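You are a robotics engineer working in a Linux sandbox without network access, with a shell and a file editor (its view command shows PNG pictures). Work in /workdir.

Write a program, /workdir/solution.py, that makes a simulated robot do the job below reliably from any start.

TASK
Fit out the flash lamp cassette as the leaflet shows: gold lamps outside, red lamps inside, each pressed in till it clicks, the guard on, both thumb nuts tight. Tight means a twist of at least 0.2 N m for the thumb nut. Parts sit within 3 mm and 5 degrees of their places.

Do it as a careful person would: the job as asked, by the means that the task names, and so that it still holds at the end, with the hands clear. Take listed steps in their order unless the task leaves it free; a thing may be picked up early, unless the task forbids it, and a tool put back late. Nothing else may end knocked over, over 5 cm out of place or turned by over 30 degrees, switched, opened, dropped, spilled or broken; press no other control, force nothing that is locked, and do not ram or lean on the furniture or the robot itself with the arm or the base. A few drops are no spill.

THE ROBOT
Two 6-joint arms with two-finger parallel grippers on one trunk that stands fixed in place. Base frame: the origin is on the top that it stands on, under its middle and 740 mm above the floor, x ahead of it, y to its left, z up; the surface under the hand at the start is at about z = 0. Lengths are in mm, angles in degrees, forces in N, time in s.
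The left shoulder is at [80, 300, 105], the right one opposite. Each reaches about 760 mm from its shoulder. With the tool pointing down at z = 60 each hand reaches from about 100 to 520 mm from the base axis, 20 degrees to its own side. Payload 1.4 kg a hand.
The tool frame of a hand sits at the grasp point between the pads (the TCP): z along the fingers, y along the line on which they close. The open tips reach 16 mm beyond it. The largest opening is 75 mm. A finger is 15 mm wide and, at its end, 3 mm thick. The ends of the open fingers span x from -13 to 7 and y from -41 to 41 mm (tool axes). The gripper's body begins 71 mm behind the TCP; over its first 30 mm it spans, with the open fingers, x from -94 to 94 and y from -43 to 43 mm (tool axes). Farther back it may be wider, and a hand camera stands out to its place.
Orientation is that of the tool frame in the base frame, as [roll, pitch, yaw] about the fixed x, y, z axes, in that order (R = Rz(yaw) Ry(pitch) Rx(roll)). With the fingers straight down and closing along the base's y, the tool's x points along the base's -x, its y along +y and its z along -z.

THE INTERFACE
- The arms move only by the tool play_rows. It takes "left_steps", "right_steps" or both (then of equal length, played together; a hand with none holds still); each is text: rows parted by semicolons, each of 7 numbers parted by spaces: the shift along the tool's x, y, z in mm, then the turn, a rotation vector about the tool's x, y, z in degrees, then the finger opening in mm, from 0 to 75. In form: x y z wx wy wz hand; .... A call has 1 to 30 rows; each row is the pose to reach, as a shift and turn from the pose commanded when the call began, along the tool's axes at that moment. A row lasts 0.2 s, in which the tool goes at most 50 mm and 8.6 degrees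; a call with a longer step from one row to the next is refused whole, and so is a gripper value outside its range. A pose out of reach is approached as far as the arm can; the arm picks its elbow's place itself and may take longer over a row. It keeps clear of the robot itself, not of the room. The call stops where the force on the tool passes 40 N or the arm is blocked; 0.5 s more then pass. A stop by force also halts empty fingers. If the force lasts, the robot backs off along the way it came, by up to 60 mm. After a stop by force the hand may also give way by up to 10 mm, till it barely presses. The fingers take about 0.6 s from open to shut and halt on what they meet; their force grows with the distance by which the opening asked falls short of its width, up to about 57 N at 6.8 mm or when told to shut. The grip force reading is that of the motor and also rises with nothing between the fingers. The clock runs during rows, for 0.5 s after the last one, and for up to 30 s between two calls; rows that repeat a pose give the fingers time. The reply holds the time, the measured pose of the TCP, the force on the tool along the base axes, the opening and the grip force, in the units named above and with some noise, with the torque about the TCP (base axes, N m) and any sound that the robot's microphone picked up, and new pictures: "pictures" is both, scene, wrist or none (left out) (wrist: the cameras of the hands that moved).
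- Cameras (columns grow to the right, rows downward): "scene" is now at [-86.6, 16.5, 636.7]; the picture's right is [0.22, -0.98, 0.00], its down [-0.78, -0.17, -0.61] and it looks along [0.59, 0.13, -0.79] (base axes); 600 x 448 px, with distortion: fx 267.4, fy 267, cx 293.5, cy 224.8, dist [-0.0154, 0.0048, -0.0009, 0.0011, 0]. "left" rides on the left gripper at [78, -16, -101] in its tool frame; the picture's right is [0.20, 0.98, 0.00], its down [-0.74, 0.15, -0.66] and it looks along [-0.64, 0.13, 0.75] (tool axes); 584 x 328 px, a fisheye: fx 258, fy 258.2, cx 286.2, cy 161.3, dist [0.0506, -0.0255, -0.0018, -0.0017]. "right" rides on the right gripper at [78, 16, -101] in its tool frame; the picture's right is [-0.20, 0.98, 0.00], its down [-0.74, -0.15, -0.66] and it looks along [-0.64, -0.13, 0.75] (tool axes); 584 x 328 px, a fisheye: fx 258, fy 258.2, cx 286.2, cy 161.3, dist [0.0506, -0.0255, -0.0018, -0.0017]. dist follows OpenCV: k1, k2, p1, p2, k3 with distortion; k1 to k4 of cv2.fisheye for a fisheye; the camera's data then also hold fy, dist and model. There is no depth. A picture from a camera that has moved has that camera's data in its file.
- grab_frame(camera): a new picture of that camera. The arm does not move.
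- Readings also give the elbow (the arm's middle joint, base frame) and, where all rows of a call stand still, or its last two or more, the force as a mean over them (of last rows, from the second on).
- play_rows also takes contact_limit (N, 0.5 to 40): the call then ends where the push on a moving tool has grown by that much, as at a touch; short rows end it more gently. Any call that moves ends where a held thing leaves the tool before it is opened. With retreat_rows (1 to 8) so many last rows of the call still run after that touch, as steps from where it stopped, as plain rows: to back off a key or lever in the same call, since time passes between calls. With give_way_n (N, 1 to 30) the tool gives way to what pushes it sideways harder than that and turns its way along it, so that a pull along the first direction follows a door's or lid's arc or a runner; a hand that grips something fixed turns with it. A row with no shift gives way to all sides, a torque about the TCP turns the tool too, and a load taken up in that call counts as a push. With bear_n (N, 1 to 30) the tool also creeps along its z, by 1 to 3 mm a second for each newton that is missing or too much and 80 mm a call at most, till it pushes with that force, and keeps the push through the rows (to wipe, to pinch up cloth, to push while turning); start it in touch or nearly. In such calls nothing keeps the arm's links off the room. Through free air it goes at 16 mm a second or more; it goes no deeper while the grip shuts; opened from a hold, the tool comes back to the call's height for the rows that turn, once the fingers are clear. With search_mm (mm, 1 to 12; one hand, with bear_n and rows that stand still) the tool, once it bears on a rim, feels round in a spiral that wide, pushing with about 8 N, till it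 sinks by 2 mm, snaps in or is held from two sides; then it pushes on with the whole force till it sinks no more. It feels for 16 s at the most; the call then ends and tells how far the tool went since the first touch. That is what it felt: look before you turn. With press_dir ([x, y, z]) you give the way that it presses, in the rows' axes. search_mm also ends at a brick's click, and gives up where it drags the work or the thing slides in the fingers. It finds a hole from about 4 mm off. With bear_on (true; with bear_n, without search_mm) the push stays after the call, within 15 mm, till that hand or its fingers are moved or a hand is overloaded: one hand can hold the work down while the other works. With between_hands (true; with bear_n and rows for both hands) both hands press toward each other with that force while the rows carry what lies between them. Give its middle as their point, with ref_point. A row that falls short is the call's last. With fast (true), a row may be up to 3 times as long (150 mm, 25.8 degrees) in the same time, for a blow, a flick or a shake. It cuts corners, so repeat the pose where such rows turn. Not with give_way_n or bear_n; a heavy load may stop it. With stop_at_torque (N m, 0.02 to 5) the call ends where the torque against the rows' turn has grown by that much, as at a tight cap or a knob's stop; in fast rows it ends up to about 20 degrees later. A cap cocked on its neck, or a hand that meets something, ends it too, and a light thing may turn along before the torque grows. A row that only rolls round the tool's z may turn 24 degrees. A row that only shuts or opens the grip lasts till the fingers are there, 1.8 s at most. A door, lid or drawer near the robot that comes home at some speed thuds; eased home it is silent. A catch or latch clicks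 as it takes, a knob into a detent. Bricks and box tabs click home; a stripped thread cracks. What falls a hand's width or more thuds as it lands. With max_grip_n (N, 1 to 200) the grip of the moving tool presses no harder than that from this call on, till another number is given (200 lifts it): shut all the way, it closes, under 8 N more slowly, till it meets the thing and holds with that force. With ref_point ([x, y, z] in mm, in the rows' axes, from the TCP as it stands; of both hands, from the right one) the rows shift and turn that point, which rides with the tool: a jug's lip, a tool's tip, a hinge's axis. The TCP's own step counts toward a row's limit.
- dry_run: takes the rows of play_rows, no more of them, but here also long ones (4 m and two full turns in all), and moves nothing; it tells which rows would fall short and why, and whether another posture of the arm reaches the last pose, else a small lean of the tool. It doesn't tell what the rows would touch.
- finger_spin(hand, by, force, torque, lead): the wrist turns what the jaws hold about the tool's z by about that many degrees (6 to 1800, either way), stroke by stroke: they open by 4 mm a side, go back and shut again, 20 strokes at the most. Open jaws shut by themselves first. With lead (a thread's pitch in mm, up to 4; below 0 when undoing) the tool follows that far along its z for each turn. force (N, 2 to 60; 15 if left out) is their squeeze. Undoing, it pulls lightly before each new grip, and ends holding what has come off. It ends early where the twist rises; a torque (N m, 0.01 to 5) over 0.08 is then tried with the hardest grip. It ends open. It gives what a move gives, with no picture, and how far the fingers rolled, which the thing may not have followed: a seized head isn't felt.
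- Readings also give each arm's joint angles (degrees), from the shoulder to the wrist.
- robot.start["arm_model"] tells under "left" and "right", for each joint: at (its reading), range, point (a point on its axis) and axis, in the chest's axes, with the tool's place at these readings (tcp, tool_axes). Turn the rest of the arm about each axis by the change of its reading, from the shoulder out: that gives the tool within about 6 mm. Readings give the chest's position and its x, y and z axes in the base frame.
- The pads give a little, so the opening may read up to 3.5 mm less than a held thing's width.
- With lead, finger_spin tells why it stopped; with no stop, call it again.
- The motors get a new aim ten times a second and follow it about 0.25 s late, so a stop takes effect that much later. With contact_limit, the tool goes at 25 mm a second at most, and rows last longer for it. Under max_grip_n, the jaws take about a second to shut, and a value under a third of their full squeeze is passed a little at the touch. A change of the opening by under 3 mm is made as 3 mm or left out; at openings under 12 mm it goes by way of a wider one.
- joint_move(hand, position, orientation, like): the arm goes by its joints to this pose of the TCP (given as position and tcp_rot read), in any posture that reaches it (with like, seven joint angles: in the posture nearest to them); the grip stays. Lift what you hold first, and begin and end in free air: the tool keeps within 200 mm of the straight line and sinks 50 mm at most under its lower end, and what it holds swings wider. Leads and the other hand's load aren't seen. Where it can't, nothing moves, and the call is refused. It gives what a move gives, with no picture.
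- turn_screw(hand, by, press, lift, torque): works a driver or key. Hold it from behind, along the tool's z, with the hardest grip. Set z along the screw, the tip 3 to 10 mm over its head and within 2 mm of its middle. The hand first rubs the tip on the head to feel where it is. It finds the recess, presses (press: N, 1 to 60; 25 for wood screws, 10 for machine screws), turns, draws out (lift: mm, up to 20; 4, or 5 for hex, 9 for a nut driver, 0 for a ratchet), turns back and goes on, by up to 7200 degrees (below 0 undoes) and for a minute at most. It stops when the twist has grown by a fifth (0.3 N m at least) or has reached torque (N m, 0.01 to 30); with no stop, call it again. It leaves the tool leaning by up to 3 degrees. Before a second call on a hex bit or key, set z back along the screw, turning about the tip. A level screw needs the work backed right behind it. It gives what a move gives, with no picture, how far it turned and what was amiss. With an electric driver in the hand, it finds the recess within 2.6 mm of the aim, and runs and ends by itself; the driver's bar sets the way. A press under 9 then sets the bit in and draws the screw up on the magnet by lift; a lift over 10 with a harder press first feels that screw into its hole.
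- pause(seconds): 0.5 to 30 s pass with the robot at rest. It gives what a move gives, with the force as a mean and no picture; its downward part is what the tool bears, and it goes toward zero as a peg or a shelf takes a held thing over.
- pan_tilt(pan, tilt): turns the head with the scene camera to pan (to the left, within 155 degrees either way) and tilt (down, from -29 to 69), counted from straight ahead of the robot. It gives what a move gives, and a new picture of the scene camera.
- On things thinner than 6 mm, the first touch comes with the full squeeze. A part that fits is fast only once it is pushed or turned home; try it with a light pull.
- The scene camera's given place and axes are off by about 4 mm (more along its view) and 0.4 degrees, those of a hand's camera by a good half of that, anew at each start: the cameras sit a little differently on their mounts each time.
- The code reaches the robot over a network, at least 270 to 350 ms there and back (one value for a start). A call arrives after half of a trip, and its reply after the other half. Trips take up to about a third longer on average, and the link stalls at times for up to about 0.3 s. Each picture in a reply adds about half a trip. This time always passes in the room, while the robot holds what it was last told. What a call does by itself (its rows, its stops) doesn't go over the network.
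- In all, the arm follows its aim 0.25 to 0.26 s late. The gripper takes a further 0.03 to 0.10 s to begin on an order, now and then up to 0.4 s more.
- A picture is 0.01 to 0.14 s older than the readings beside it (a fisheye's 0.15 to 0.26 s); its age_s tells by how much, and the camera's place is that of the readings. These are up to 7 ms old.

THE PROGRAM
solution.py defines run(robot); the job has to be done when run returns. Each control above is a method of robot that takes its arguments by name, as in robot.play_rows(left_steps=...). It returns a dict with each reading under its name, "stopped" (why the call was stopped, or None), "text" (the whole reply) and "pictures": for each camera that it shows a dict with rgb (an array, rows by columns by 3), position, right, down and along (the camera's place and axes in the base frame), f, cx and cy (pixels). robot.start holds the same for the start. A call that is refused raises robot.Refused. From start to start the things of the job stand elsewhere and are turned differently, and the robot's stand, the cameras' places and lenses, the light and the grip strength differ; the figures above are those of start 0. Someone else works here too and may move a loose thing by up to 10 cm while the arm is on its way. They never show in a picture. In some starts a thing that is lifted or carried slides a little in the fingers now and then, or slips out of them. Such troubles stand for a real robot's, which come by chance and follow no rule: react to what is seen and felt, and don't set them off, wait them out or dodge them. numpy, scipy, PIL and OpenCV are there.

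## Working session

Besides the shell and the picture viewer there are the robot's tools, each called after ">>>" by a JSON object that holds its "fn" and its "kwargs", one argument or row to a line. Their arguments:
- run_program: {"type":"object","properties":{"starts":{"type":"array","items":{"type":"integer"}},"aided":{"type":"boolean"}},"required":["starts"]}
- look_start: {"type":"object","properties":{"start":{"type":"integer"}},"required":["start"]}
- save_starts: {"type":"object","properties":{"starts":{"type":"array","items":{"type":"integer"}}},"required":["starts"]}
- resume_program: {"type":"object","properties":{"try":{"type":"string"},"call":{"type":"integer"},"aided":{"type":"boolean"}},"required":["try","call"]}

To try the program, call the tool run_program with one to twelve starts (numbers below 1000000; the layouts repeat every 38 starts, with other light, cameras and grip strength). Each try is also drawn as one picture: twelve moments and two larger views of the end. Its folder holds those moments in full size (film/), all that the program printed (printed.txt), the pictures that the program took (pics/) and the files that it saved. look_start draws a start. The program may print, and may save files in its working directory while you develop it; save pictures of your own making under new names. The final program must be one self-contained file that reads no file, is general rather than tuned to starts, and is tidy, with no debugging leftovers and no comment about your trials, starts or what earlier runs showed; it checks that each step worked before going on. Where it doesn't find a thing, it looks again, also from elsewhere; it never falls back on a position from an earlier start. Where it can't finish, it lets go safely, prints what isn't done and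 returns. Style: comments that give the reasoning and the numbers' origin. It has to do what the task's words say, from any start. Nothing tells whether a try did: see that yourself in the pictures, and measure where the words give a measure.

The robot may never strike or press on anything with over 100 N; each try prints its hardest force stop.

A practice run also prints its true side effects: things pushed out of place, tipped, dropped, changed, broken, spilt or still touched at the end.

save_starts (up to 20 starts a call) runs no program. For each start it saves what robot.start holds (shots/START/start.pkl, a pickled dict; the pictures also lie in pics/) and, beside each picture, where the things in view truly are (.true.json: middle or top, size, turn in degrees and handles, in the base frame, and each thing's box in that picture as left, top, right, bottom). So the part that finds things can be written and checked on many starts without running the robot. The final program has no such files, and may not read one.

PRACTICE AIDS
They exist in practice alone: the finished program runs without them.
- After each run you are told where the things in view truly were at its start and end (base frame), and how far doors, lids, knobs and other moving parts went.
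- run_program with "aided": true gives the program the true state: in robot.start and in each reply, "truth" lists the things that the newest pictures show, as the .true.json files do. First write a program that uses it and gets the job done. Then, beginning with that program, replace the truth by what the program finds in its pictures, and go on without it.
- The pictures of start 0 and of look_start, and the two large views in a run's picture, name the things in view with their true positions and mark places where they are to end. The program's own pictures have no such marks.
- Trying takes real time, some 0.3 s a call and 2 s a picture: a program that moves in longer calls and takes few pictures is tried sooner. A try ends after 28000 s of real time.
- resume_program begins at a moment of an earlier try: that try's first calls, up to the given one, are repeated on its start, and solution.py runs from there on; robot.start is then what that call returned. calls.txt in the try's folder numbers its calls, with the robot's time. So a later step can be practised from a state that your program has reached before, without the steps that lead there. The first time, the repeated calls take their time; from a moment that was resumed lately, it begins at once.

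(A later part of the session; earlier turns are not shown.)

```bash
cd /workdir && cat src/i_* src/j_*
```

```text
# ---------------------------------------------------------------- the bench

Sighting = namedtuple("Sighting", "kind score frame")


def outside(points, frame, extent):
    """How far points are outside an upright box: half its length and width, and its top."""
    local = (points - frame[:3, 3]) @ frame[:3, :3]
    return np.maximum(np.maximum(np.abs(local[..., 0]) - extent[0], np.abs(local[..., 1]) - extent[1]),
                      local[..., 2] - extent[2])


class Bench:
    """What stands and lies on the table, as far as the pictures have told."""

    LOW, HIGH = np.array([0, -680]), np.array([720, 740])   # all that the arms can reach ahead
    CELL = 5

    def __init__(self, estimate, arms):
        self.cassette, self.arms = Cassette(estimate, "cassette"), arms
        self.leaflet, self.leaflet_score = None, 0.0
        self.loose = []
        xs, ys = (np.arange(low, high, self.CELL) for low, high in zip(self.LOW, self.HIGH))
        self.cells = grid(xs, ys, [10]).reshape(len(xs), len(ys), 3)
        self.bare, self.seen = np.zeros((2, len(xs), len(ys)), bool)

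    def on_cassette(self, frame):
        return outside(frame[:3, 3], self.cassette.at(), self.cassette.extent) < 0

    def sight(self, view, camera, kind, count, low=LOW, high=HIGH):
        """The parts of one kind that a picture shows on the table."""
        sort = SORTS[kind]
        return [Sighting(kind, score, frame) for score, frame in search(view, camera, kind, sort.level, low, high, count)
                if score > sort.least_score and not self.on_cassette(frame)]

    def chart(self, view, camera):
        """Note the leaflet's place, and where the table is bare."""
        score, frame = search(view, camera, "leaflet", 0, (480, -450), (720, 450), step=4)[0]
        if score > self.leaflet_score:
            self.leaflet, self.leaflet_score = frame, score
        table = cv2.blur(view.plan_view(camera, self.cells[:, 0, 0], self.cells[0, :, 1], 0, "table"), (3, 3))
        self.bare = table > -0.1        # what is out of the picture passes as bare
        self.seen |= table > 0.3

    def unseen_spots(self):
        """Spots about 11 cm apart over the table, those first round which the least has been seen bare."""
        unseen = ~self.seen & (self.clearance(self.cells) > 9)
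        spots = np.s_[26:-22:22, 33:-22:22]
        shares = cv2.blur(unseen.astype(np.float32), (23, 23))
        return self.cells[spots].reshape(-1, 3)[np.argsort(-shares[spots].ravel())]

    def clearance(self, points):
        """How far points are from the table and all that stands on it."""
        distances = [points[..., 2], outside(points, self.cassette.at(), self.cassette.extent)]
        # The head's pole and the arms' columns.
        distances += [length((points - foot)[..., :2]) - 48 for foot in [0, *(arm.foot() for arm in self.arms)]]
        # The leaflet is 420 mm wide and 265 high, and leans back by 28 degrees or more.
        across, front, up = np.moveaxis((points - self.leaflet[:3, 3]) @ self.leaflet[:3, :3], -1, 0)
        distances.append(np.maximum.reduce([np.abs(across) - 220, 0.88 * front + 0.47 * up - 5, up - 265]))
        return np.minimum.reduce(distances)

    def others(self, part):
        """The sightings of all loose parts but this one."""
        return [other for other in self.loose if other.kind != part.kind or apart(other.frame, part.at()) > 25]

    def loose_clearance(self, points, but):
        """How far points are from the loose parts, leaving out the one in hand."""
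        distance = np.full(points.shape[:-1], np.inf)
        for kind, _, frame in self.others(but):
            distance = np.minimum(distance, outside(points, frame, SORTS[kind].extent))
        return distance

    def free_spots(self, part):
        """Poses at which a part can lie with room for the fingers all round it."""
        bare = self.bare | (outside(self.cells, part.at(), part.extent) < 22)     # 22 takes in its shadow
        bare &= (self.loose_clearance(self.cells, part) > 0) & (self.clearance(self.cells) > 9)
        room = cv2.distanceTransform(bare.astype(np.uint8), cv2.DIST_L2, 3) * self.CELL
        yaws = [0] if part.kind == "nut" else range(0, 180, 15)
        x, y, yaw = grid(range(140, 500, 20), range(-400, 520, 20), yaws).T
        spots = pose(np.column_stack([x, y, np.full_like(x, part.level)]), turn(np.outer(yaw, Z)))
        outline = grid(*[np.linspace(-half, half, int(half / 10) + 2) for half in part.extent[:2]], [0])
        rows, columns = np.moveaxis((carry(spots, outline)[..., :2] - self.LOW) / self.CELL, -1, 0)
        return spots[map_coordinates(room, [rows, columns], order=0).min(1) >= 20]


# ---------------------------------------------------------------- planning

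# A move of one part: the tool is at source @ grip when it takes it and at target @ grip when it
# lets go. The target is the part's seat if `home`, else a stop on the table. `sweep` is the
# angle of one stroke on a nut.
Plan = namedtuple("Plan", "cost arm grip source target home sweep")
NO_PLAN = Plan(np.inf, *[None] * 6)


class Planner:
    """Chooses arms, grips and ways. Costs are about 0 for the best and 1 for the barely possible."""

    HOVER = 25          # the last look before a grip is taken from this far back
    RELAY_COST = 1.5    # for laying a part down on the way and taking it anew

    def __init__(self, bench, arms):
        self.bench, self.arms = bench, arms
        self.shunned = []   # (arm, tool pose, cost) for the poses that have failed or been refused

    def strain(self, arm, tools, points, opening, part=None):
        """How awkward tool poses are for an arm: infinite where it cannot take them."""
        room = arm.room(tools)
        strain, able = np.full(room.shape, np.inf), room > 2
        if not able.any():
            return strain
        corners = carry(tools[able], points)
        # A few mm too near to its own body is left for the controller to judge.
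        clear = np.minimum(self.bench.clearance(corners).min(-1), arm.own_room(tools[able], opening) + 7)
        cost = np.where(clear > 3, ramp(room[able], 12, 2) ** 2 + ramp(clear, 25, 3) ** 2, np.inf)
        for other, tool, penalty in self.shunned:
            if other is arm:
                cost[length(carry(tools[able], arm.body) - carry(tool, arm.body)).max(-1) < 14] += penalty
        if part is not None:
            # Sightings may be false or some mm off, so loose parts never rule a pose out.
            corners = np.concatenate([corners, carry(tools[able], finger_tips(opening))], 1)
            cost += 2 * ramp(self.bench.loose_clearance(corners, part).min(-1), 12, -5)
        strain[able] = cost
        return strain

    @staticmethod
    def varied(arm, tool, draws, leans, yaws):
        """A pose turned and leaned outward about its TCP, and drawn in toward the arm's column."""
        place = tool[:3, 3]
        out = unit((place - arm.linkage.foot) * (1, 1, 0))
        return (pose(np.outer(-draws, out)) @ about(place, np.outer(leans, np.cross(out, Z)))
                @ about(place, np.outer(yaws, Z)) @ tool)

    def near(self, arm, tool):
        """The pose nearest to this one that the arm takes with ease."""
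        changes = grid(range(-120, 400, 10), range(-20, 50, 4), (-25, -10, 0, 10, 25))
        tools = self.varied(arm, tool, *changes.T)
        cost = length(changes * (1, 3, 3)) + 25 * self.strain(arm, tools, self.carried(arm), arm.width)
        if np.isinf(cost.min()):
            raise Trouble(f"the {arm.side} arm has no room near a pose that it needs")
        return tools[cost.argmin()]

    def lookout(self, arm, tool, back):
        """A pose, as like this one as may be, from which the open hand's camera has the place of
        its TCP in full view: `back` beyond the fingers, and somewhat ahead or aside. None if there is none."""
        leans, yaws, ahead, aside = grid(range(-40, 50, 10), range(-120, 121, 15), (0, 40), range(-120, 121, 40)).T
        tools = backed(self.varied(arm, tool, 0 * leans, leans, yaws), back) @ pose(np.outer(ahead, X) + np.outer(aside, Y))
        cost = ((leans / 30) ** 2 + (yaws / 60) ** 2 - ahead / 200 + (aside / 80) ** 2
                + 2 * self.strain(arm, tools, np.concatenate([arm.body, finger_tips(75)]), 75))
        return tools[cost.argmin()] if np.isfinite(cost.min()) else None

    @staticmethod
    def carried(arm):
        load = carry(arm.load.local(), arm.load.corners()) if arm.load else np.zeros((0, 3))
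        return np.concatenate([arm.body, finger_tips(arm.width), load])

    def route(self, arm, goal):
        """Postures that lead to a goal posture: straight, or drawn in to pass what is in the way."""
        first, last = (np.r_[angles[0], arm.cruise[1:5], angles[5]] for angles in (arm.angles, goal))
        routes, lacks = [[goal], [last, goal], [first, goal], [first, last, goal]], []
        for postures in routes:
            path = arm.joint_path(postures)
            corners = carry(arm.at(angles=path), self.carried(arm))
            clear = np.array([self.bench.clearance(corners).min(-1), arm.linkage.own_room(path, arm.width),
                              corners[..., 2].min(-1) - 20])        # loose parts are 20 mm high at the most
            # The way may be as tight as its ends are, but no tighter.
            lacks.append((clear[:, [0, -1]].min(1).clip(max=18) - clear.min(1)).max())
            if lacks[-1] < 2:
                break
        return routes[np.argmin(lacks)]

    def holds(self, arm, part, frames, grips, rise=0):
        """The strain of holding a part at these poses, by pose and grip, and of getting there:
        down by `rise`, or else along the fingers."""
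        tools = frames[..., None, :, :] @ grips
        before = raised(tools, rise) if rise else backed(tools, self.HOVER)
        return np.maximum(self.strain(arm, tools, arm.body, part.opening, part),
                          self.strain(arm, before, arm.body, part.opening))

    def seatings(self, arm, part):
        """The cost of seating a part and the sweep of its strokes, by turn and grip."""
        strain = self.holds(arm, part, part.seat() @ part.turns, part.grips, part.rim + 20) + part.seat_costs
        if part.kind != "nut":
            return strain, np.zeros(strain.shape)
        # A nut takes six turns, so long strokes are worth a lot. Its `turns` are 10 degrees apart.
        steps = np.arange(5, 20)
        total = np.cumsum([np.roll(strain, -step, 0) for step in range(20)], 0)[steps]
        costs = (total + 19) / steps[:, None, None] - 1
        return costs.min(0), 10.0 * steps[costs.argmin(0)]

    def plan(self, part, relay=True, rather=None):
        """The best next move for a part that lies on the table. `rather` is an arm that is there already."""
        rest = part.rests[part.shape]
        takes = {arm: self.holds(arm, part, part.at() @ rest.turns, rest.grips) + 0.5 * (arm is not rather)
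                 for arm in self.arms}
        seatings = {arm: self.seatings(arm, part) for arm in self.arms}
        plans = [NO_PLAN]
        for arm, (seating, sweeps) in seatings.items() if part.upright else ():
            costs = takes[arm].min(0) + seating.min(0) + part.grip_costs
            grip = costs.argmin()
            source, target = takes[arm][:, grip].argmin(), seating[:, grip].argmin()
            plans.append(Plan(costs[grip], arm, part.grips[grip], part.at() @ part.turns[source],
                              part.seat() @ part.turns[target], True, sweeps[target, grip]))
        if relay and min(plan.cost for plan in plans) > self.RELAY_COST + 1:
            plans += self.relays(part, takes, seatings)
        return min(plans, key=lambda plan: plan.cost)

    def allowed_plan(self, part, arm):
        """The best plan, now that an arm is over the part. Only the controller knows just how far
        it keeps the arms from the robot's body, so it is asked: first with some mm to spare."""
        known = len(self.shunned)
        for spare in (5, 2, 0):
            del self.shunned[known:]
            for _ in range(20):
                plan = self.plan(part, rather=arm)
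                if plan is NO_PLAN:
                    break
                take = plan.source @ plan.grip
                stroke = part.turns[np.linspace(0, plan.sweep / 10, 1 + int(plan.sweep / 20)).astype(int)]
                if plan.arm is not arm or (self.allows(arm, backed(take, self.HOVER), take[None], spare)
                                           and self.allows(arm, raised(plan.target @ plan.grip, self.HOVER),
                                                           plan.target @ stroke @ plan.grip, spare)):
                    return plan
        return NO_PLAN

    def allows(self, arm, first, tools, spare):
        """Whether the arm would travel to the first pose and go on to the others, even if these were
        `spare` nearer to its column. If not, the pose at fault is shunned."""
        way = arm.linkage.forward(arm.joint_path(self.route(arm, arm.angles_for(first)))[4::5])
        nearer = pose(spare * unit((arm.foot() - first[:3, 3]) * (1, 1, 0)))
        row = arm.first_short([*way, *map(arm.aim, nearer @ tools)])
        if row is not None:
            self.shunned.append((arm, tools[max(row - len(way), 0)], np.inf))
            log('  refused row', row, 'of', len(way), '+', len(tools), 'spare', spare, tools[0][:3, 3], arm.own_room(tools[:1], arm.width))  # DEV
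        return row is None

    def relays(self, part, takes, seatings):
        """For each arm, the best move to a stop on the table from which one of them can seat the part."""
        spots = self.bench.free_spots(part)
        spots = spots[::len(spots) // 120 + 1]      # that many are choice enough
        if not len(spots):
            return []
        rest, frames = part.rests[part.shape], spots[:, None] @ part.turns
        stops = {arm: self.holds(arm, part, frames, part.grips) for arm in self.arms}
        onward = np.min([(stops[arm].min(1) + seatings[arm][0].min(0) + part.grip_costs).min(1)
                         for arm in self.arms], 0)
        onward += (apart(spots, part.at()) + apart(spots, part.seat())) / 2000
        plans = []
        for arm in self.arms:
            leaves = stops[arm] if part.upright else self.holds(arm, part, frames, rest.releases)
            # Laying a part down takes no exact grip, so the grip counts half.
            costs = takes[arm].min(0) + leaves.min(1) + rest.costs / 2 + onward[:, None] + self.RELAY_COST
            spot, grip = np.unravel_index(costs.argmin(), costs.shape)
            source = part.at() @ rest.turns[takes[arm][:, grip].argmin()]
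            target = frames[spot, leaves[spot, :, grip].argmin()] @ rest.releases[grip] @ inverse(rest.grips[grip])
            plans.append(Plan(costs[spot, grip], arm, rest.grips[grip], source, target, False, 0))
        return plans
```

```bash
cd /workdir && cat src/k_*
```

```text
# ---------------------------------------------------------------- the job

class Job:
    CARRY = 85      # height of a carried part: just over the cassette, so that it cannot fall far
    SINK = 4        # a command this far beyond a touch pushes with 1 to 2 N (the arm gives 2.5 mm per N)

    def __init__(self, robot):
        self.robot, self.estimate = robot, Filter()
        self.arms = [Arm(robot, side, self.estimate) for side in ("left", "right")]
        self.bench = Bench(self.estimate, self.arms)
        self.planner, self.cassette = Planner(self.bench, self.arms), self.bench.cassette
        self.parts = [SORTS[kind](self.estimate, kind, self.cassette, place) for kind, place in STEPS]

    # ---- moving

    def travel(self, arm, tool, **options):
        arm.swing(self.planner.route(arm, arm.angles_for(tool)), **options)

    def cruise(self, arm, outward=55):
        """Draw an arm in and turn it outward: out of the other's way and the scene camera's view."""
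        goal = arm.cruise + arm.linkage.senses * [outward * np.sign(arm.linkage.foot[1]), 0, 0, 0, 0, 0]
        if np.abs(goal - arm.angles).max() > 5:
            arm.swing(self.planner.route(arm, goal))

    def make_way(self, worker=None):
        for arm in self.arms:
            if arm is not worker:
                self.cruise(arm)

    def rise(self, arm, **options):
        """Draw back out of touch, then go up to where the arm can travel. A part comes out of the
        cassette only straight up."""
        draw = raised if arm.load and self.bench.on_cassette(arm.load.at()) else backed
        steps = np.linspace(0, Planner.HOVER, 6)
        arm.slide(draw(arm.at(), steps[arm.room(draw(arm.at(), steps)) > 0].max(initial=0)))
        lowest = carry(arm.at(), self.planner.carried(arm))[:, 2].min()
        arm.slide(self.planner.near(arm, raised(arm.at(), max(self.CARRY - 10 - lowest, 0))), 1.0, **options)

    # ---- looking

    def scenery(self):
        return [self.cassette] + [part for part in self.parts if part.holder]

    def look_at(self, arm, tool, back):
        """Take a picture of where the TCP would be at a pose, and tell whether the arm could."""
        lookout = self.planner.lookout(arm, tool, back)
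        if lookout is not None:
            self.make_way(arm)
            self.travel(arm, lookout, opening=75, look=True, may_stop=True)
        return lookout is not None

    def see(self, arm, things, least=0.5):
        """Fit things near their estimated poses in the hand's picture, and give those of which
        the `least` share of the outline fitted. Only they are learned from."""
        view, good = arm.picture(), things
        while good:
            fit = fit_outlines(self.estimate, view, good, things + self.scenery())
            if min(fit.shares.values()) >= least:
                self.estimate.x, self.estimate.cov = fit.x, fit.cov
                break
            good = [thing for thing in good if fit.shares[thing] >= least]
        keep(self, arm, view, things, 'see')  # DEV
        return good

    def find(self, arm, piece, guesses=0, least=0.6):
        """Search the hand's picture for a piece within 12 cm of its last place, and fit it.
        While the arm's errors are unknown, search under several guesses of them."""
        view, last, hints = arm.picture(), piece.at(), []
        for x in self.estimate.guesses(guesses):
            camera = view.camera(x)
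            for score, frame in search(view, camera, piece.pattern, piece.level, last[:2, 3] - 120, last[:2, 3] + 120, 2):
                if score > piece.least_score and (piece is self.cassette or not self.bench.on_cassette(frame)):
                    hints.append((score, inverse(camera) @ piece.alike(frame)))
        hints.sort(key=lambda hint: -hint[0])
        best = None
        for score, hint in hints[:8]:
            fits = {}
            for shape in piece.shapes:
                piece.shape = shape
                fits[shape] = fit_outlines(self.estimate, view, [piece], self.scenery(), hint)
            shape = max(fits, key=lambda shape: fits[shape].votes[piece])
            fit = fits[shape]
            log('find', piece.kind, '%.2f:%.2f' % (score, fit.shares[piece]), 'shape', piece.shapes.index(shape), *[f.votes[piece] for f in fits.values()])  # DEV
            # Of like parts, the one nearest to the last place is meant.
            worth = fit.shares[piece] - apart(piece.at(fit.x), last) / 400
            if fit.shares[piece] >= least and (best is None or worth > best[0]):
                best = worth, shape, fit.x, fit.cov
        if best:
            _, piece.shape, self.estimate.x, self.estimate.cov = best
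            mark(view, piece, self.scenery())  # DEV
        keep(self, arm, view, [piece], 'find')  # DEV
        return bool(best)

    def take_stock(self, picture):
        """Note from a picture of the scene camera what is where."""
        axes = np.array([picture["right"], picture["down"], picture["along"]]).T
        camera = pose(picture["position"], Rotation.from_matrix(axes).as_matrix())
        view = View(picture, lambda state: camera, None)
        self.bench.chart(view, camera)
        score, frame = search(view, camera, self.cassette.pattern, 0, (120, -400), (600, 450))[0]
        log('stock: cassette %.2f' % score, frame[:2, 3], 'leaflet %.2f' % self.bench.leaflet_score, self.bench.leaflet[:2, 3])  # DEV
        if self.cassette.frame is None:
            self.cassette.put(frame, SEEN_FROM_AFAR)
        elif score > 0.7 and length(gap(self.cassette.at(), self.cassette.alike(frame)) / SEEN_FROM_AFAR.clip(3)) > 3:
            self.cassette.put(self.cassette.alike(frame), SEEN_FROM_AFAR)
        kinds = [part.kind for part in self.parts if not part.done]
        self.bench.loose = [sighting for kind in set(kinds)
                            for sighting in self.bench.sight(view, camera, kind, kinds.count(kind) + 1)]
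        log('  ', ' '.join('%s %.2f %d,%d' % (kind, score, *frame[:2, 3]) for kind, score, frame in sorted(self.bench.loose, key=lambda s: s.kind)))  # DEV

    def looks(self, part):
        """Sightings of such a part, from one look after another, ever more thorough."""
        kind = part.kind
        if part.fallen:
            part.fallen, last = False, part.at()
            yield [Sighting(kind, 1, flat_pose(*last[:2, 3], part.level, heading(last[:3, 0])))]
        pan, tilt = self.robot.start["head pan, tilt"]
        self.bench.seen[:] = False
        for aside, outward in ((0, 55), (35, 105), (-35, 105)):
            for arm in self.arms:
                self.cruise(arm, outward if aside * arm.linkage.foot[1] > 0 else 55)
            self.take_stock(self.robot.pan_tilt(pan=pan + aside, tilt=tilt)["pictures"]["scene"])
            yield [sighting for sighting in self.bench.loose if sighting.kind == kind]
        # Only a hand's camera can see behind the cassette and the arms' columns.
        for spot in self.bench.unseen_spots():
            arm = min(self.arms, key=lambda arm: length(spot - arm.linkage.foot))
            if self.look_at(arm, hand_pose(spot, heading(spot - arm.linkage.foot), 10), 140):
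                view = arm.picture()
                log('spot', spot)  # DEV
                keep(self, arm, view, [], 'sweep')  # DEV
                yield self.bench.sight(view, view.camera(self.estimate.x), kind, 2, spot[:2] - 200, spot[:2] + 200)

    def calibrate(self, arm):
        """Learn an arm's errors from three unlike views of the cassette that bear each other out."""
        self.make_way(arm)
        before, fitted = (self.estimate.x.copy(), self.estimate.cov.copy()), 0
        for aside, pitch, height, back in 2 * ((0, 10, 200, 140), (-50, 5, 150, 120), (50, 5, 130, 110),
                                               (20, 15, 230, 180), (-20, 0, 170, 110)):
            middle = self.cassette.at()[:3, 3]
            yaw = heading(middle - arm.linkage.foot) + aside
            tool = hand_pose(middle + turn(Z * yaw) @ (-back, 0, height), yaw, pitch)
            self.travel(arm, self.planner.near(arm, tool), settle=True, look=True, may_stop=True)
            # A true fit of the bare cassette mostly takes in over 0.8 of its outline. A false one
            # may reach 0.7, but the next view does not bear it out.
            if fitted and self.see(arm, [self.cassette], least=0.6):
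                fitted += 1
            else:
                self.estimate.x, self.estimate.cov = (part.copy() for part in before)
                note_op('restore', before)  # DEV
                fitted = int(self.find(arm, self.cassette, guesses=15, least=0.7))
            if fitted == 3:
                return
        raise Trouble(f"the {arm.side} hand's camera does not make out the cassette")

    def prepare(self):
        self.take_stock(self.robot.start["pictures"]["scene"])
        for arm in self.arms:
            self.see(arm, arm.fingers)      # tells how the camera sits on its mount
        for arm in self.arms:
            self.calibrate(arm)
            log('offsets', self.estimate.x[arm.offsets], 'stand', self.estimate.x[arm.stand], 'mount', self.estimate.x[arm.mount])  # DEV

    # ---- picking up and laying down

    def fetch(self, part):
        """Find a part of this one's kind and pick it up. Gives the plan for it."""
        def effort(sighting):
            part.expect(sighting.frame)
            return min(self.planner.plan(part, relay=False).cost, 4) - 4 * sighting.score

        tried = []
        for sightings in self.looks(part):
            for sighting in sorted(sightings, key=effort):
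                if all(apart(sighting.frame, frame) > 20 for frame in tried):
                    tried.append(sighting.frame)
                    part.expect(sighting.frame)
                    if plan := self.pick(part):
                        return plan
        raise Trouble(f"no {part.name} was found within reach")

    def pick(self, part):
        """Look at a sighted part from close by and grip it. Gives None if it is not to be had."""
        plan = self.planner.plan(part)
        for _ in range(5):
            if plan is NO_PLAN:
                break
            arm = plan.arm
            part.doubt(MOVED)
            if not (self.look_at(arm, plan.source @ plan.grip, 90) and self.find(arm, part)):
                break
            arm.stay(opening=part.opening)      # the controller judges poses by the fingers as they are
            plan = self.planner.allowed_plan(part, arm)
            logplan(part, plan)  # DEV
            if plan.arm is arm:
                if self.grip(part, plan):
                    return plan
                self.rise(arm)
        return None

    def grip(self, part, plan):
        """Close in on a part that has just been found, and tell whether it is in the jaws."""
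        arm = plan.arm
        part.put(plan.source, SEEN_FROM_AFAR.clip(0, 3))
        if plan.home:
            part.place = inverse(self.cassette.at()) @ plan.target
        self.travel(arm, backed(plan.source @ plan.grip, Planner.HOVER), opening=part.opening, settle=True, look=True)
        if not self.see(arm, [part]):
            return False
        arm.slide(raised(part.at() @ plan.grip, -self.SINK), settle=True, free=False)
        arm.stay(opening=0, look=True)
        if abs(arm.width - part.width) > 2.5:
            arm.stay(opening=part.opening)
            return False
        # One camera tells depth poorly. So the part is measured in the jaws while it still lies
        # on the table, on which the fingers rest too, unless they are found well above it.
        log('  tips at %.1f' % arm.tips_height())  # DEV
        if arm.tips_height() < 3.5:
            self.estimate.learn(arm.tips_height, 0.3)
        held = arm.at() @ inverse(plan.grip)
        part.put(flat_pose(*held[:2, 3], part.level, heading(held[:3, 0])), part.shove)
        self.see(arm, [part], least=0.4)
        self.bench.loose = self.bench.others(part)
        part.put(inverse(arm.at()) @ part.at(), part.play, arm, pivot=plan.grip[:3, 3] * (1, 1, 0))
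        arm.load, arm.taken_at = part, arm.at()
        return True

    def held_fast(self, arm):
        """Whether the part in the jaws withstands a light pull: 3 to 4 N, too little to tip the cassette."""
        touch, height = arm.read, arm.read[2, 3]
        arm.slide(raised(arm.at(), 10), free=False)
        if arm.read[2, 3] - height > 4:
            return False
        arm.play([touch] * 3, free=False)
        return True

    def let_go(self, arm, part):
        arm.load = None
        arm.stay(opening=part.opening)
        self.rise(arm)

    def lay_down(self, part, arm, tool):
        """Lay a held part on the table, with the tool at this pose."""
        self.travel(arm, self.planner.near(arm, raised(tool, self.CARRY - part.level)))
        self.travel(arm, backed(tool, Planner.HOVER))
        arm.slide(raised(tool, -self.SINK), free=False)
        part.put(tool @ part.local(), SEEN_FROM_AFAR)
        self.let_go(arm, part)

    # ---- fitting

    def watch(self, arm, part):
        """Measure a part at the fingers against the cassette. Either may have shifted since the last look."""
        marks = self.cassette.marks()
        part.doubt(part.play)
        self.cassette.doubt([0.2, 0.2, 0, 0, 0, 0.05])
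        good = self.see(arm, marks + [part], least=0.45)
        if not set(marks) & set(good):
            self.cassette.doubt(MOVED)
            if not self.find(arm, self.cassette):
                raise Trouble("the cassette is not where it was")
        if part not in good:
            part.doubt(part.slip)
            if not self.see(arm, [part], least=0.4):
                if not arm.load:
                    part.lose()
                raise Trouble(f"the {part.name} is not where it should be")

    def hold_over(self, part, arm, offset):
        """Move a held part to an offset from its seat, and give how far its pins then are from their aims."""
        arm.slide(pose(offset) @ part.seat() @ inverse(part.local()), settle=True, look=True)
        self.watch(arm, part)
        log('over', offset, part.off_seat().ravel(), 'in hand', gap(inverse(self.dev_grip), part.local()))  # DEV
        return carry(part.at(), part.pins) - carry(pose(offset) @ part.seat(), part.pins)

    def lead_in(self, part, arm):
        """Steer a held part over its seat and let it down into the clips or onto the studs."""
        over = raised(part.seat(), self.CARRY - part.place[2, 3]) @ inverse(part.local())
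        self.travel(arm, self.planner.near(arm, over), look=True)
        self.watch(arm, part)
        # What error is left lies along the line of sight, so further tries are aimed off along it.
        for nearer in (0, 2, -2, 4):
            aside = nearer * unit(arm.at()[:3, 0] * (1, 1, 0))
            self.hold_over(part, arm, aside + (part.rim + 12) * Z)
            for _ in range(4):
                if length(self.hold_over(part, arm, aside + (part.rim + 4) * Z)[:, :2]).max() < 0.8:
                    break
            for step in part.way_in:
                arm.slide(pose(aside) @ part.seat() @ step @ inverse(part.local()), speed=0.25, settle=True, free=False)
            touch = arm.command
            arm.push(touch, 0, 4, look=True)    # enough to bring both its ends down
            part.doubt(part.slip * (0, 0, 0, 0.3, 0.3, 0))      # this may tilt it in the jaws
            self.watch(arm, part)
            log('over', aside - 2 * Z, part.off_seat().ravel(), 'in hand', gap(inverse(self.dev_grip), part.local()))  # DEV
            arm.push(touch, 4, 0)
            if arm.clicks or part.off_seat()[:, 2].max() < part.entered:
                return
        raise Trouble(f"the {part.name} stays up on the rim of its place")

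    def click_in(self, lamp, arm):
        """Press harder and harder until the clips are heard to take the lamp."""
        touch, force = arm.command, 0
        for harder in range(9, 37, 3):
            if arm.clicks:
                break
            if arm.push(touch, force, harder, may_stop=True)["stopped"]:
                force = 0       # a stop unwinds the arm
                break
            force = harder
        arm.push(touch, force, 0)       # or the hand would dive as the fingers open
        log('clicked', arm.clicks, 'at', force)  # DEV
        if not arm.clicks and not self.held_fast(arm):
            raise Trouble(f"the {lamp.name} has not clicked in")

    def screw_down(self, nut, plan):
        """Turn a nut on its stud clockwise, stroke by stroke, until it is tight."""
        def tool(angle):
            return about(nut.seat()[:3, 3], -Z * angle) @ nut.seat() @ grip

        def arc(start, end):
            return [arm.aim(tool(angle)) for angle in np.linspace(start, end, int(abs(end - start) / 20) + 2)[1:]]

        arm, loose_grip = plan.arm, raised(plan.grip, -1.5)     # the tips stay 4.5 mm over the guard
        grip = raised(inverse(nut.local()), -self.SINK) if arm.load else loose_grip     # a light push starts the thread
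        frictions, twists, probes = [], [0], 0
        for _ in range(int(3600 / plan.sweep)):     # the thread has a little over six turns
            angle, tight = 0, False
            while angle < plan.sweep - 5 and not tight:
                if probes:
                    angle += 5
                    arm.play([arm.command] + [arm.aim(tool(angle))] * 3, opening=0, free=False)
                    twists.append(arm.twist() - np.median(frictions or 0.1))
                    log('probe', angle, 'twist %.2f' % twists[-1])  # DEV
                    tight = min(twists[-2:]) > 0.3      # 0.2 is asked for, and a reading is good to 0.05
                    probes = 5 if twists[-1] > 0.1 else probes - 1
                elif arm.arrive([arm.command] + arc(angle, plan.sweep), opening=0, free=False,
                                fast=True, stop_at_torque=0.15, may_stop=True)["stopped"]:
                    angle, probes = (heading(tool(0)[:3, 1]) - heading(arm.at()[:3, 1]) + 20) % 360 - 20, 5
                else:
                    angle = plan.sweep
                    frictions.append(arm.twist())
                    log('friction %.2f' % frictions[-1])  # DEV
                if abs(arm.width - nut.width) > 2.5:
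                    raise Trouble("the thumb nut is not between the fingers")
            arm.load, grip = None, loose_grip
            nut.put(nut.place, [0.3, 0.3, 4, 0, 0, 0], self.cassette)
            if tight:
                arm.stay(opening=nut.opening, look=True)
            else:
                arm.arrive([arm.command] + arc(angle, 0), opening=nut.opening, fast=True, settle=True, look=True)
            seen = nut in self.see(arm, self.cassette.marks() + [nut])
            log('nut at %.1f' % nut.local()[2, 3], seen)  # DEV
            if tight and seen and nut.local()[2, 3] > nut.down + 3:
                raise Trouble("the thumb nut binds before it is down on the guard")
            if tight:
                return
        raise Trouble("the thumb nut turns without getting tight")

    def go_back_to(self, nut, plan):
        """Bring the open fingers down round a nut that is on its stud already."""
        self.travel(plan.arm, raised(nut.seat() @ plan.grip, Planner.HOVER), opening=nut.opening, settle=True, look=True)
        self.watch(plan.arm, nut)
        plan.arm.slide(nut.seat() @ plan.grip, settle=True)

    def seat(self, part, plan):
        arm, place = plan.arm, part.place
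        self.dev_grip = plan.grip  # DEV
        arm.clicks = 0
        if arm.load:
            self.lead_in(part, arm)
        else:
            self.go_back_to(part, plan)
        if part.kind == "nut":
            self.screw_down(part, plan)
            place = raised(place, part.down - place[2, 3])
        elif part.kind == "guard":
            self.cassette.guard = part
        else:
            self.click_in(part, arm)
        part.put(place, [0.7, 0.7, 0.2, 0.1, 0.1, 0.3], self.cassette)
        part.done = True
        self.let_go(arm, part)

    def fit(self, part):
        """Fit one part, by way of the table if it has toppled or no single grip will do. After a mishap, begin anew."""
        plan = None
        for _ in range(10):
            try:
                self.back_out(part)
                if part.done:
                    return
                if part.holder is not self.cassette:
                    plan = None
                    plan = self.fetch(part)
                    self.rise(plan.arm)
                if plan.home:
                    return self.seat(part, plan)
                self.lay_down(part, plan.arm, plan.target @ plan.grip)
            except (Trouble, self.robot.Refused) as trouble:
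                print(f"Trying again: {trouble}.")
                log('TROUBLE', trouble)  # DEV
                if plan:
                    self.planner.shunned.append((plan.arm, plan.source @ plan.grip, 0.5))
                else:
                    self.planner.shunned.clear()
        raise Trouble(f"the {part.name} could not be fitted")

    def back_out(self, part):
        """Get the hands clear. If one of them still holds the part, it lays it back where it lay."""
        for arm in self.arms:
            if arm.load and not self.held_fast(arm):
                self.rise(arm)
                self.lay_down(part, arm, arm.taken_at)
            elif arm.load or arm.tips_height() < self.CARRY - 20:
                self.let_go(arm, part)


def run(robot):
    robot = Rec(robot)  # DEV
    job = Job(robot)
    part = job.parts[0]
    try:
        job.prepare()
        for part in job.parts:
            job.fit(part)
            log('DONE', part.name)  # DEV
        print("The cassette is fitted out.")
    except (Trouble, robot.Refused) as trouble:
        print(f"Stopped: {trouble}. Not fitted: {', '.join(part.name for part in job.parts if not part.done)}.")
        log('STOPPED', trouble)  # DEV
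    try:
        job.back_out(part)
        job.make_way()
    except (Trouble, robot.Refused) as trouble:
        print(f"The hands could not be drawn back: {trouble}.")
```

```bash
cd /workdir && cat dev/t66.py dev/t68.py dev/t65.py dev/devtools.py dev/sub.py dev/x9.py; cat dev/sm.py
```

```text
exec(open('/workdir/dev/ops.py').read())
ims=[]
def show(run,idx):
    def hook(job,arm,view,things,n):
        if n in idx:
            t=things[0]; old=t.shape
            for t.shape in t.shapes:
                t.doubt([1,1,0,0,0,.5]); fit=fit_outlines(job.estimate,view,[t],job.scenery()); sp,_,col,d,f,_,_=t.seen
                im=cv2.resize((255*(view.rgb[...,::-1]/255)**.9).astype(np.uint8),None,fx=5,fy=5,interpolation=cv2.INTER_CUBIC)
                for s,dd,ff in zip(sp,d,f): cv2.circle(im,tuple(((s+.5)*5-.5).round().astype(int)),2,(0,255,0) if ff and abs(dd)<1.2 else (0,0,255) if ff else (255,0,0),-1)
                p=(view.pixels(carry(inverse(view.camera(fit.x))@t.at(fit.x),t.pins))*5).astype(int); p=p[p[:,1].argmin()]
                ims.append(np.pad(im,((160,160),(160,160),(0,0)))[p[1]:p[1]+320,p[0]:p[0]+320]); print(run,n,fit.votes[t],len(sp))
            t.shape=old
    ops(run,hook,max(idx),draw=False)
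show('029_start21',[17,20,21,25,30]); 
L=[int(l.split()[1]) for l in open(glob.glob('/workdir/runs/022_start6*')[0]+'/log.txt') if 'pic' in l and 'find red' in l]; show('022_start6',L[1:2])
mont(ims,'/workdir/v/a.png',6,1)
exec(open('/workdir/dev/ops.py').read())
import copy
def shape(colour,rolled,dz,r=5.5,e=.8,e2=.8):
    wide, high = (9,8) if rolled else (8,9); axis=(high-9)*Z
    both=lambda c,p:[(c,p*(end,1,1)+axis) for end in ENDS]
    top=np.concatenate([box((CAP_X,LAMP_HALF),(e-wide,wide-e),[high]),box((CAP_X+2,LAMP_HALF-2),(.2-wide,wide-.2),[high-.9])])
    sharp=[(colour,drum(r,(-CAP_X,CAP_X),sides=16)[:,::-1]+axis+(-rolled*dz*Y if rolled else dz*Z)),*both('cream',top)]
    if rolled: sharp+=both("contact",box((93,103),(-2*rolled,6*rolled),(high,high+.1)))
    return Shape(sharp,both('pale',box((CAP_X,LAMP_HALF),(-wide,wide),(-high,high-1))))
DZ=(0,1,1.5,2,2.5,3); R={}
def show(run,rolled,last=9999):
    def hook(job,arm,view,things,n):
        t=things[-1]
        if t.kind in('red','gold') and not t.holder and len(things)==1:
            ro=n in rolled; old=t.shape; est=job.estimate; x,cov=est.x.copy(),est.cov.copy(); t.doubt([2,2,0,0,0,1]); est.loosen(arm.slack,SLACK); o=[]
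            for dz in DZ:
                b=[]
                for side in ((-1,1) if ro else (0,)):
                    t.shape=shape(t.kind,side,dz,e=.2 if ro else .8); fit=fit_outlines(est,view,[t],job.scenery()); d,f=t.seen[3:5]
                    b.append(np.minimum(np.where(f,d,9)**2,2).mean())
                o.append(min(b))
            t.shape=old; est.x,est.cov=x,cov
            eye=(inverse(t.at())@view.camera(est.x))[:3,3]
            R.setdefault('rolled' if ro else 'side' if abs(eye[1])>.35*eye[2] else 'straight',[]).append(o)
    ops(run,hook,last,draw=False)
show('029_start21',range(20,99),33); show('029_start20',[],75); show('029_start10',[],40); show('029_start18',[],40)
for k,v in R.items(): print(k,len(v),np.mean(v,0).round(3).tolist())
exec(open('/workdir/dev/ops.py').read())
LINES=[]
def log(*a):
    if isinstance(a[0],str) and a[0]=='find' and a[1] in('red','gold','nut'): LINES.append(a)
for d in sorted(glob.glob('/workdir/runs/%s*'%sys.argv[1])):
    LINES.clear(); run=d.split('/')[-1]
    try: ops(run,draw=False)
    except Exception as e: import traceback; print(traceback.format_exc()[-600:])
    print(run,' '.join('%s%s:%d/%d'%(a[1][0],'!' if a[4] else '',a[5],max(a[6:])) for a in LINES if float(a[2].split(':')[1])>=.6),flush=True)


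import pickle, time, os
np.set_printoptions(precision=1, suppress=True, linewidth=220)
_LOG = open('log.txt', 'w', buffering=1); _N = [0]
NAMES = {'red': 'quartz lamp', 'gold': 'quartz lamp', 'guard': 'lamp guard', 'nut': 'thumb nut', 'cassette': 'lamp cassette'}
def log(*a): print(*a, file=_LOG)
def trace(arm, n, options):
    s = arm.side; T = arm.at(); reply = arm.reply
    opts = {k: v for k, v in options.items() if not k.endswith('_steps') and k != 'press_dir'}
    log('  [%6.1f] %s %2d' % (reply['time'], s[0], n), T[:3, 3], 'F', np.array(reply.get(s + '_mean force', reply[s + '_force'])), 'w %.1f g %.0f tw %.2f' % (arm.width, reply[s + '_grasp_force'], arm.twist()), opts or '', (reply['stopped'] or '')[:90], reply.get('heard') or '', reply['text'].partition('as far as the arm can:')[2].split('\n')[0][:110])
def logplan(part, plan):
    if plan is NO_PLAN: return log('NO PLAN')
    if not part.upright: return log('PLAN', part.kind, plan.arm.side, 'RELAY', 'cost %.1f' % plan.cost, 'TOPPLED', (plan.source @ plan.grip)[:3, 2], (plan.target @ plan.grip)[:3, 2], plan.source[:2, 3], '->', plan.target[:2, 3])
    g = np.where((part.grips == plan.grip).all((1, 2)))[0][0]
    log('PLAN', part.kind, plan.arm.side, 'home' if plan.home else 'RELAY', 'cost %.1f' % plan.cost, {k: float(getattr(part, k)[g]) for k in ('_pitch', '_roll', '_back') if hasattr(part, k)}, plan.source[:2, 3], '->', plan.target[:2, 3], plan.sweep)
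def true_things(reply, name):
    T = reply.get('truth')
    T = T['things'] if isinstance(T, dict) and 'things' in T else T
    if isinstance(T, dict): T = [t for v in T.values() for t in (v['things'] if isinstance(v, dict) else v)]
    return [t for t in (T or []) if t['name'] == name]
def keep(job, arm, view, things, tag=''):
    im = cv2.resize((255 * (view.rgb[:, :, ::-1] / 255) ** .75).astype(np.uint8), None, fx=2, fy=2, interpolation=cv2.INTER_CUBIC)
    for t in things:
        if not hasattr(t, 'seen'): continue
        spots, across, colours, distance, found, _, share = t.seen
        for s, d, f in zip(spots, distance, found):
            cv2.circle(im, tuple((((s + .5) * 2 - .5) * 16).round().astype(int)), 14, (0, 255, 0) if f and abs(d) < 1.2 else (0, 0, 255), -1, cv2.LINE_AA, 4)
    text = '%03d %s ' % (_N[0], tag) + ' '.join('%s %.2f/%d' % (t.kind[:4], t.seen[-1], len(t.seen[0])) for t in things if hasattr(t, 'seen'))
    cv2.putText(im, text, (5, im.shape[0] - 10), 0, .8, (0, 255, 255), 2)
    cv2.imwrite('k%03d.jpg' % _N[0], im, [cv2.IMWRITE_JPEG_QUALITY, 80]); _N[0] += 1
    errs = []
    C = true_things(arm.reply, 'lamp cassette') or true_things(job.robot.start, 'lamp cassette')
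    for t in things:
        L = true_things(arm.reply, NAMES.get(t.kind))
        if L:
            mid = carry(t.at(), np.array([[0, 0, {'cassette': 27, 'guard': 10, 'nut': 9}.get(t.kind, 0)]]))[0]
            u = min(L, key=lambda u: length(np.array(u['centre']) - mid)); c = np.array(u['centre'])
            if t.kind == 'cassette' or not t.holder: errs.append('%s %s/%d/%d err %s' % (t.kind[:4], c.astype(int), u['yaw'], u['tilt'], mid - c) if len(things) == 1 else '')
            else:
                ce = job.cassette.at(); ct = job.cassette.alike(flat_pose(*C[0]['centre'][:2], 0, C[0]['yaw'])); a, b = carry(inverse(ce), mid[None])[0], carry(inverse(ct), c[None])[0]
                errs.append('%s in cass %s tilt %d err %s' % (t.kind[:4], b, u['tilt'], a - b))
    log('  pic', text, '|', ' '.join(errs))
    for t in things:
        if hasattr(t, 'seen'): del t.seen
def mark(view, piece, scenery): fit_outlines(piece.estimate, view, [piece], scenery)
_OPS = open('ops.pkl', 'wb'); _DEPTH = [0]; _THINGS = []
def _enc(v):
    if isinstance(v, Thing): return ('thing', v.block.start)
    if isinstance(v, ArmErrors): return ('arm', v.side)
    if callable(v) and hasattr(v, '__self__'): return ('tips', v.__self__.side)
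    if isinstance(v, list): return [_enc(u) for u in v]
    if isinstance(v, dict) and 'time' in v: return ('reply', v['time'])
    return None if isinstance(v, (Job, Filter)) else v
def note_op(name, *a, **k): pickle.dump((name, [_enc(v) for v in a], k), _OPS); _OPS.flush()
def _wrap(cls, name):
    f = getattr(cls, name)
    def g(*a, **k):
        if not _DEPTH[0]: note_op(cls.__name__ + '.' + name, *a, **k)
        _DEPTH[0] += 1
        try: return f(*a, **k)
        finally: _DEPTH[0] -= 1
    setattr(cls, name, g)
for _c, _n in ((Job, '__init__'), (ArmErrors, 'note'), (Filter, 'loosen'), (Filter, 'learn'), (Thing, 'put'), (Thing, 'doubt'), (Job, 'see'), (Job, 'find')):
    if _n == '__init__':
        _init = Job.__init__
        def _quiet(s, r): _DEPTH[0] += 1; _init(s, r); _DEPTH[0] -= 1
        Job.__init__ = _quiet
    else: _wrap(_c, _n)
class Rec:
    """Records all replies; after resume_program it first replays those of the try named in REPLAY."""
    def __init__(s, robot):
        s.r, s.Refused, s.start, s.old = robot, robot.Refused, robot.start, []
        s.out = open('rec.pkl', 'wb')
        if robot.start['time'] > 0.5:
            f = open(REPLAY, 'rb'); s.start = pickle.load(f)[1]
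            while True:
                try: rec = pickle.load(f)
                except EOFError: break
                if rec[1].get('time', 0) > robot.start['time'] + .05: break
                s.old.append(rec)
            log('replaying', len(s.old))
        pickle.dump(('start', s.start), s.out)
    def __getattr__(s, name):
        def call(**k):
            if s.old:
                n, reply = s.old.pop(0)[:2]
                if n != name: log('REPLAY MISMATCH', n, name)
                if not s.old: log('--- live from here')
            else: reply = getattr(s.r, name)(**k)
            pickle.dump((name, dict(reply), k), s.out); s.out.flush(); return reply
        return call
def sub(path, old, new):
    path='/workdir/src/'+path if '/' not in path else path
    import glob; path=glob.glob(path+'*')[0] if not path.endswith('.py') else path
    s=open(path).read(); assert s.count(old)==1,(path,old,s.count(old)); open(path,'w').write(s.replace(old,new))


def run(robot):
    robot = Rec(robot)
    job = Job(robot); job.prepare()
    nut = job.parts[-1]; P = job.planner
    plan = job.fetch(nut); arm = plan.arm
    job.rise(arm)
    spots = job.bench.free_spots(nut)
    ends = hand_pose(np.zeros(3), 0, np.array([-40., 0, 40])); ends = raised(backed(ends, 8), 13)
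    tools = spots[:, None, None] @ nut.turns[::3, None] @ ends
    cost = P.strain(arm, tools, arm.body[:0].tolist() + [[0, 0, -60]], 44).max(-1) - np.minimum(job.bench.clearance(spots[:, :3, 3] + 200 * Z), 200)[:, None] / 200 - np.minimum(job.bench.loose_clearance(spots[:, :3, 3], nut), 120)[:, None] / 100
    i, j = np.unravel_index(cost.argmin(), cost.shape); spot = spots[i] @ nut.turns[3 * j]
    log('spot', spot[:3, 3], heading(spot[:3, 0]), cost.min())
    k = P.strain(arm, spot @ nut.turns @ plan.grip, arm.body, 44).argmin()
    job.lay_down(nut, arm, spot @ nut.turns[k] @ plan.grip)
    def truth():
        return min(true_things(arm.reply, 'thumb nut'), key=lambda u: length(np.array(u['centre'][:2]) - spot[:2, 3]))
    def survey(tag):
        for yaw in (0, 90, 180, 270):
            tool = spot @ pose(rotation=turn(Z * yaw)) @ nut.grips[10]
            if not np.isfinite(P.strain(arm, backed(tool, 25)[None], arm.body, 44))[0]: continue
            for back in (90, 25):
                if back == 90: job.look_at(arm, tool, 90)
                else: job.travel(arm, backed(tool, 25), opening=44, settle=True, look=True)
                view = arm.picture(); keep(job, arm, view, [], tag); log(tag, yaw, back, truth())
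                pickle.dump((tag, arm.side, arm.reply['pictures'][arm.side], view.camera(job.estimate.x), arm.width, arm.at(), truth(), spot), out); out.flush()
            job.rise(arm)
        job.make_way()
        pic = robot.pan_tilt(pan=robot.start["head pan, tilt"][0], tilt=robot.start["head pan, tilt"][1])['pictures']['scene']
        pickle.dump((tag, 'scene', pic), out); out.flush(); job.take_stock(pic)
    out = open('views.pkl', 'wb')
    job.look_at(arm, spot @ nut.grips[10], 90); nut.put(spot, MOVED); job.find(arm, nut)
    offset = nut.at()[:2, 3] - truth()['centre'][:2]; log('offset', offset)
    for tag, height, new_height, a, b in (('lean', 12.5, 13.2, 25, -25), ('rim', 12.9, 13.6, 22, -22), ('head', 13.4, 9, 38, -38)):
        job.look_at(arm, spot @ nut.grips[10], 90)
        spot[:2, 3] = truth()['centre'][:2] + offset
        centre = carry(spot, np.array([[{'lean': 0, 'rim': 0, 'head': 0}[tag], 0, height]]))[0]
        grip = spot @ grip_poses(np.array([[0, 0, height]]), 0, np.array([a]), 0, 25.6, 0)[0]
        job.travel(arm, backed(grip, 25), opening=50, settle=True)
        arm.slide(raised(grip, -3), settle=True, free=False); arm.stay(opening=0, look=True); log('width', arm.width, truth())
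        arm.slide(raised(grip, 20))
        goal = about(centre, spot[:3, 1] * (a - b)) @ grip
        arm.slide(raised(goal, 22)); arm.slide(raised(goal, new_height - height - 3), free=False, look=True); log('down', truth())
        arm.stay(opening=44); job.rise(arm)
        survey(tag)
    job.make_way()
# summary of tries: python3 dev/sm.py 022
import glob,re,sys,numpy as np
for d in sorted(glob.glob('/workdir/runs/%s*'%sys.argv[1]),key=lambda d:(d.split('_')[0],int(d.split('start')[-1]))):
    L=open(d+'/log.txt').read().split('\n'); out=[]; tips=[]; sh=[]
    for i,l in enumerate(L):
        if l.startswith('PLAN'): w=l.split(); out.append('\n   %s%s%s'%(w[1][:2],w[2][0].upper(),'>' if w[3]=='RELAY' else '') if 0 else '%s%s%s(%s)'%(w[1][:2],w[2][0].upper(),'>' if w[3]=='RELAY' else '',w[5]))
        elif l.startswith('  tips'): tips.append(float(l.split()[-1]))
        elif l.startswith('over') and re.match(r'over \[ *\S+ +\S+ +-',l):
            v=[float(a) for a in re.findall(r'\[([^\]]*)\]',l)[1].split()]; out.append('z'+'/'.join('%.0f'%a for a in v[2::3]))
        elif l.startswith('clicked'): w=l.split(); out.append('c%s@%s'%(w[1],w[3]))
        elif l.startswith('  refused'): out.append('x')
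        elif l.startswith('TROUBLE'): out.append('!!['+l[8:]+']@%d'%i)
        elif l.startswith('STOPPED'): out.append(l)
        elif l.startswith('DONE'):
            if 'nut' in l: out.append('t'+[m for m in L[:i] if m.startswith('probe')][-1].split()[-1])
            out.append('|')
    print(d.split('/')[-1],'tips %.1f..%.1f'%(min(tips or [0]),max(tips or [0])),' '.join(out))
```

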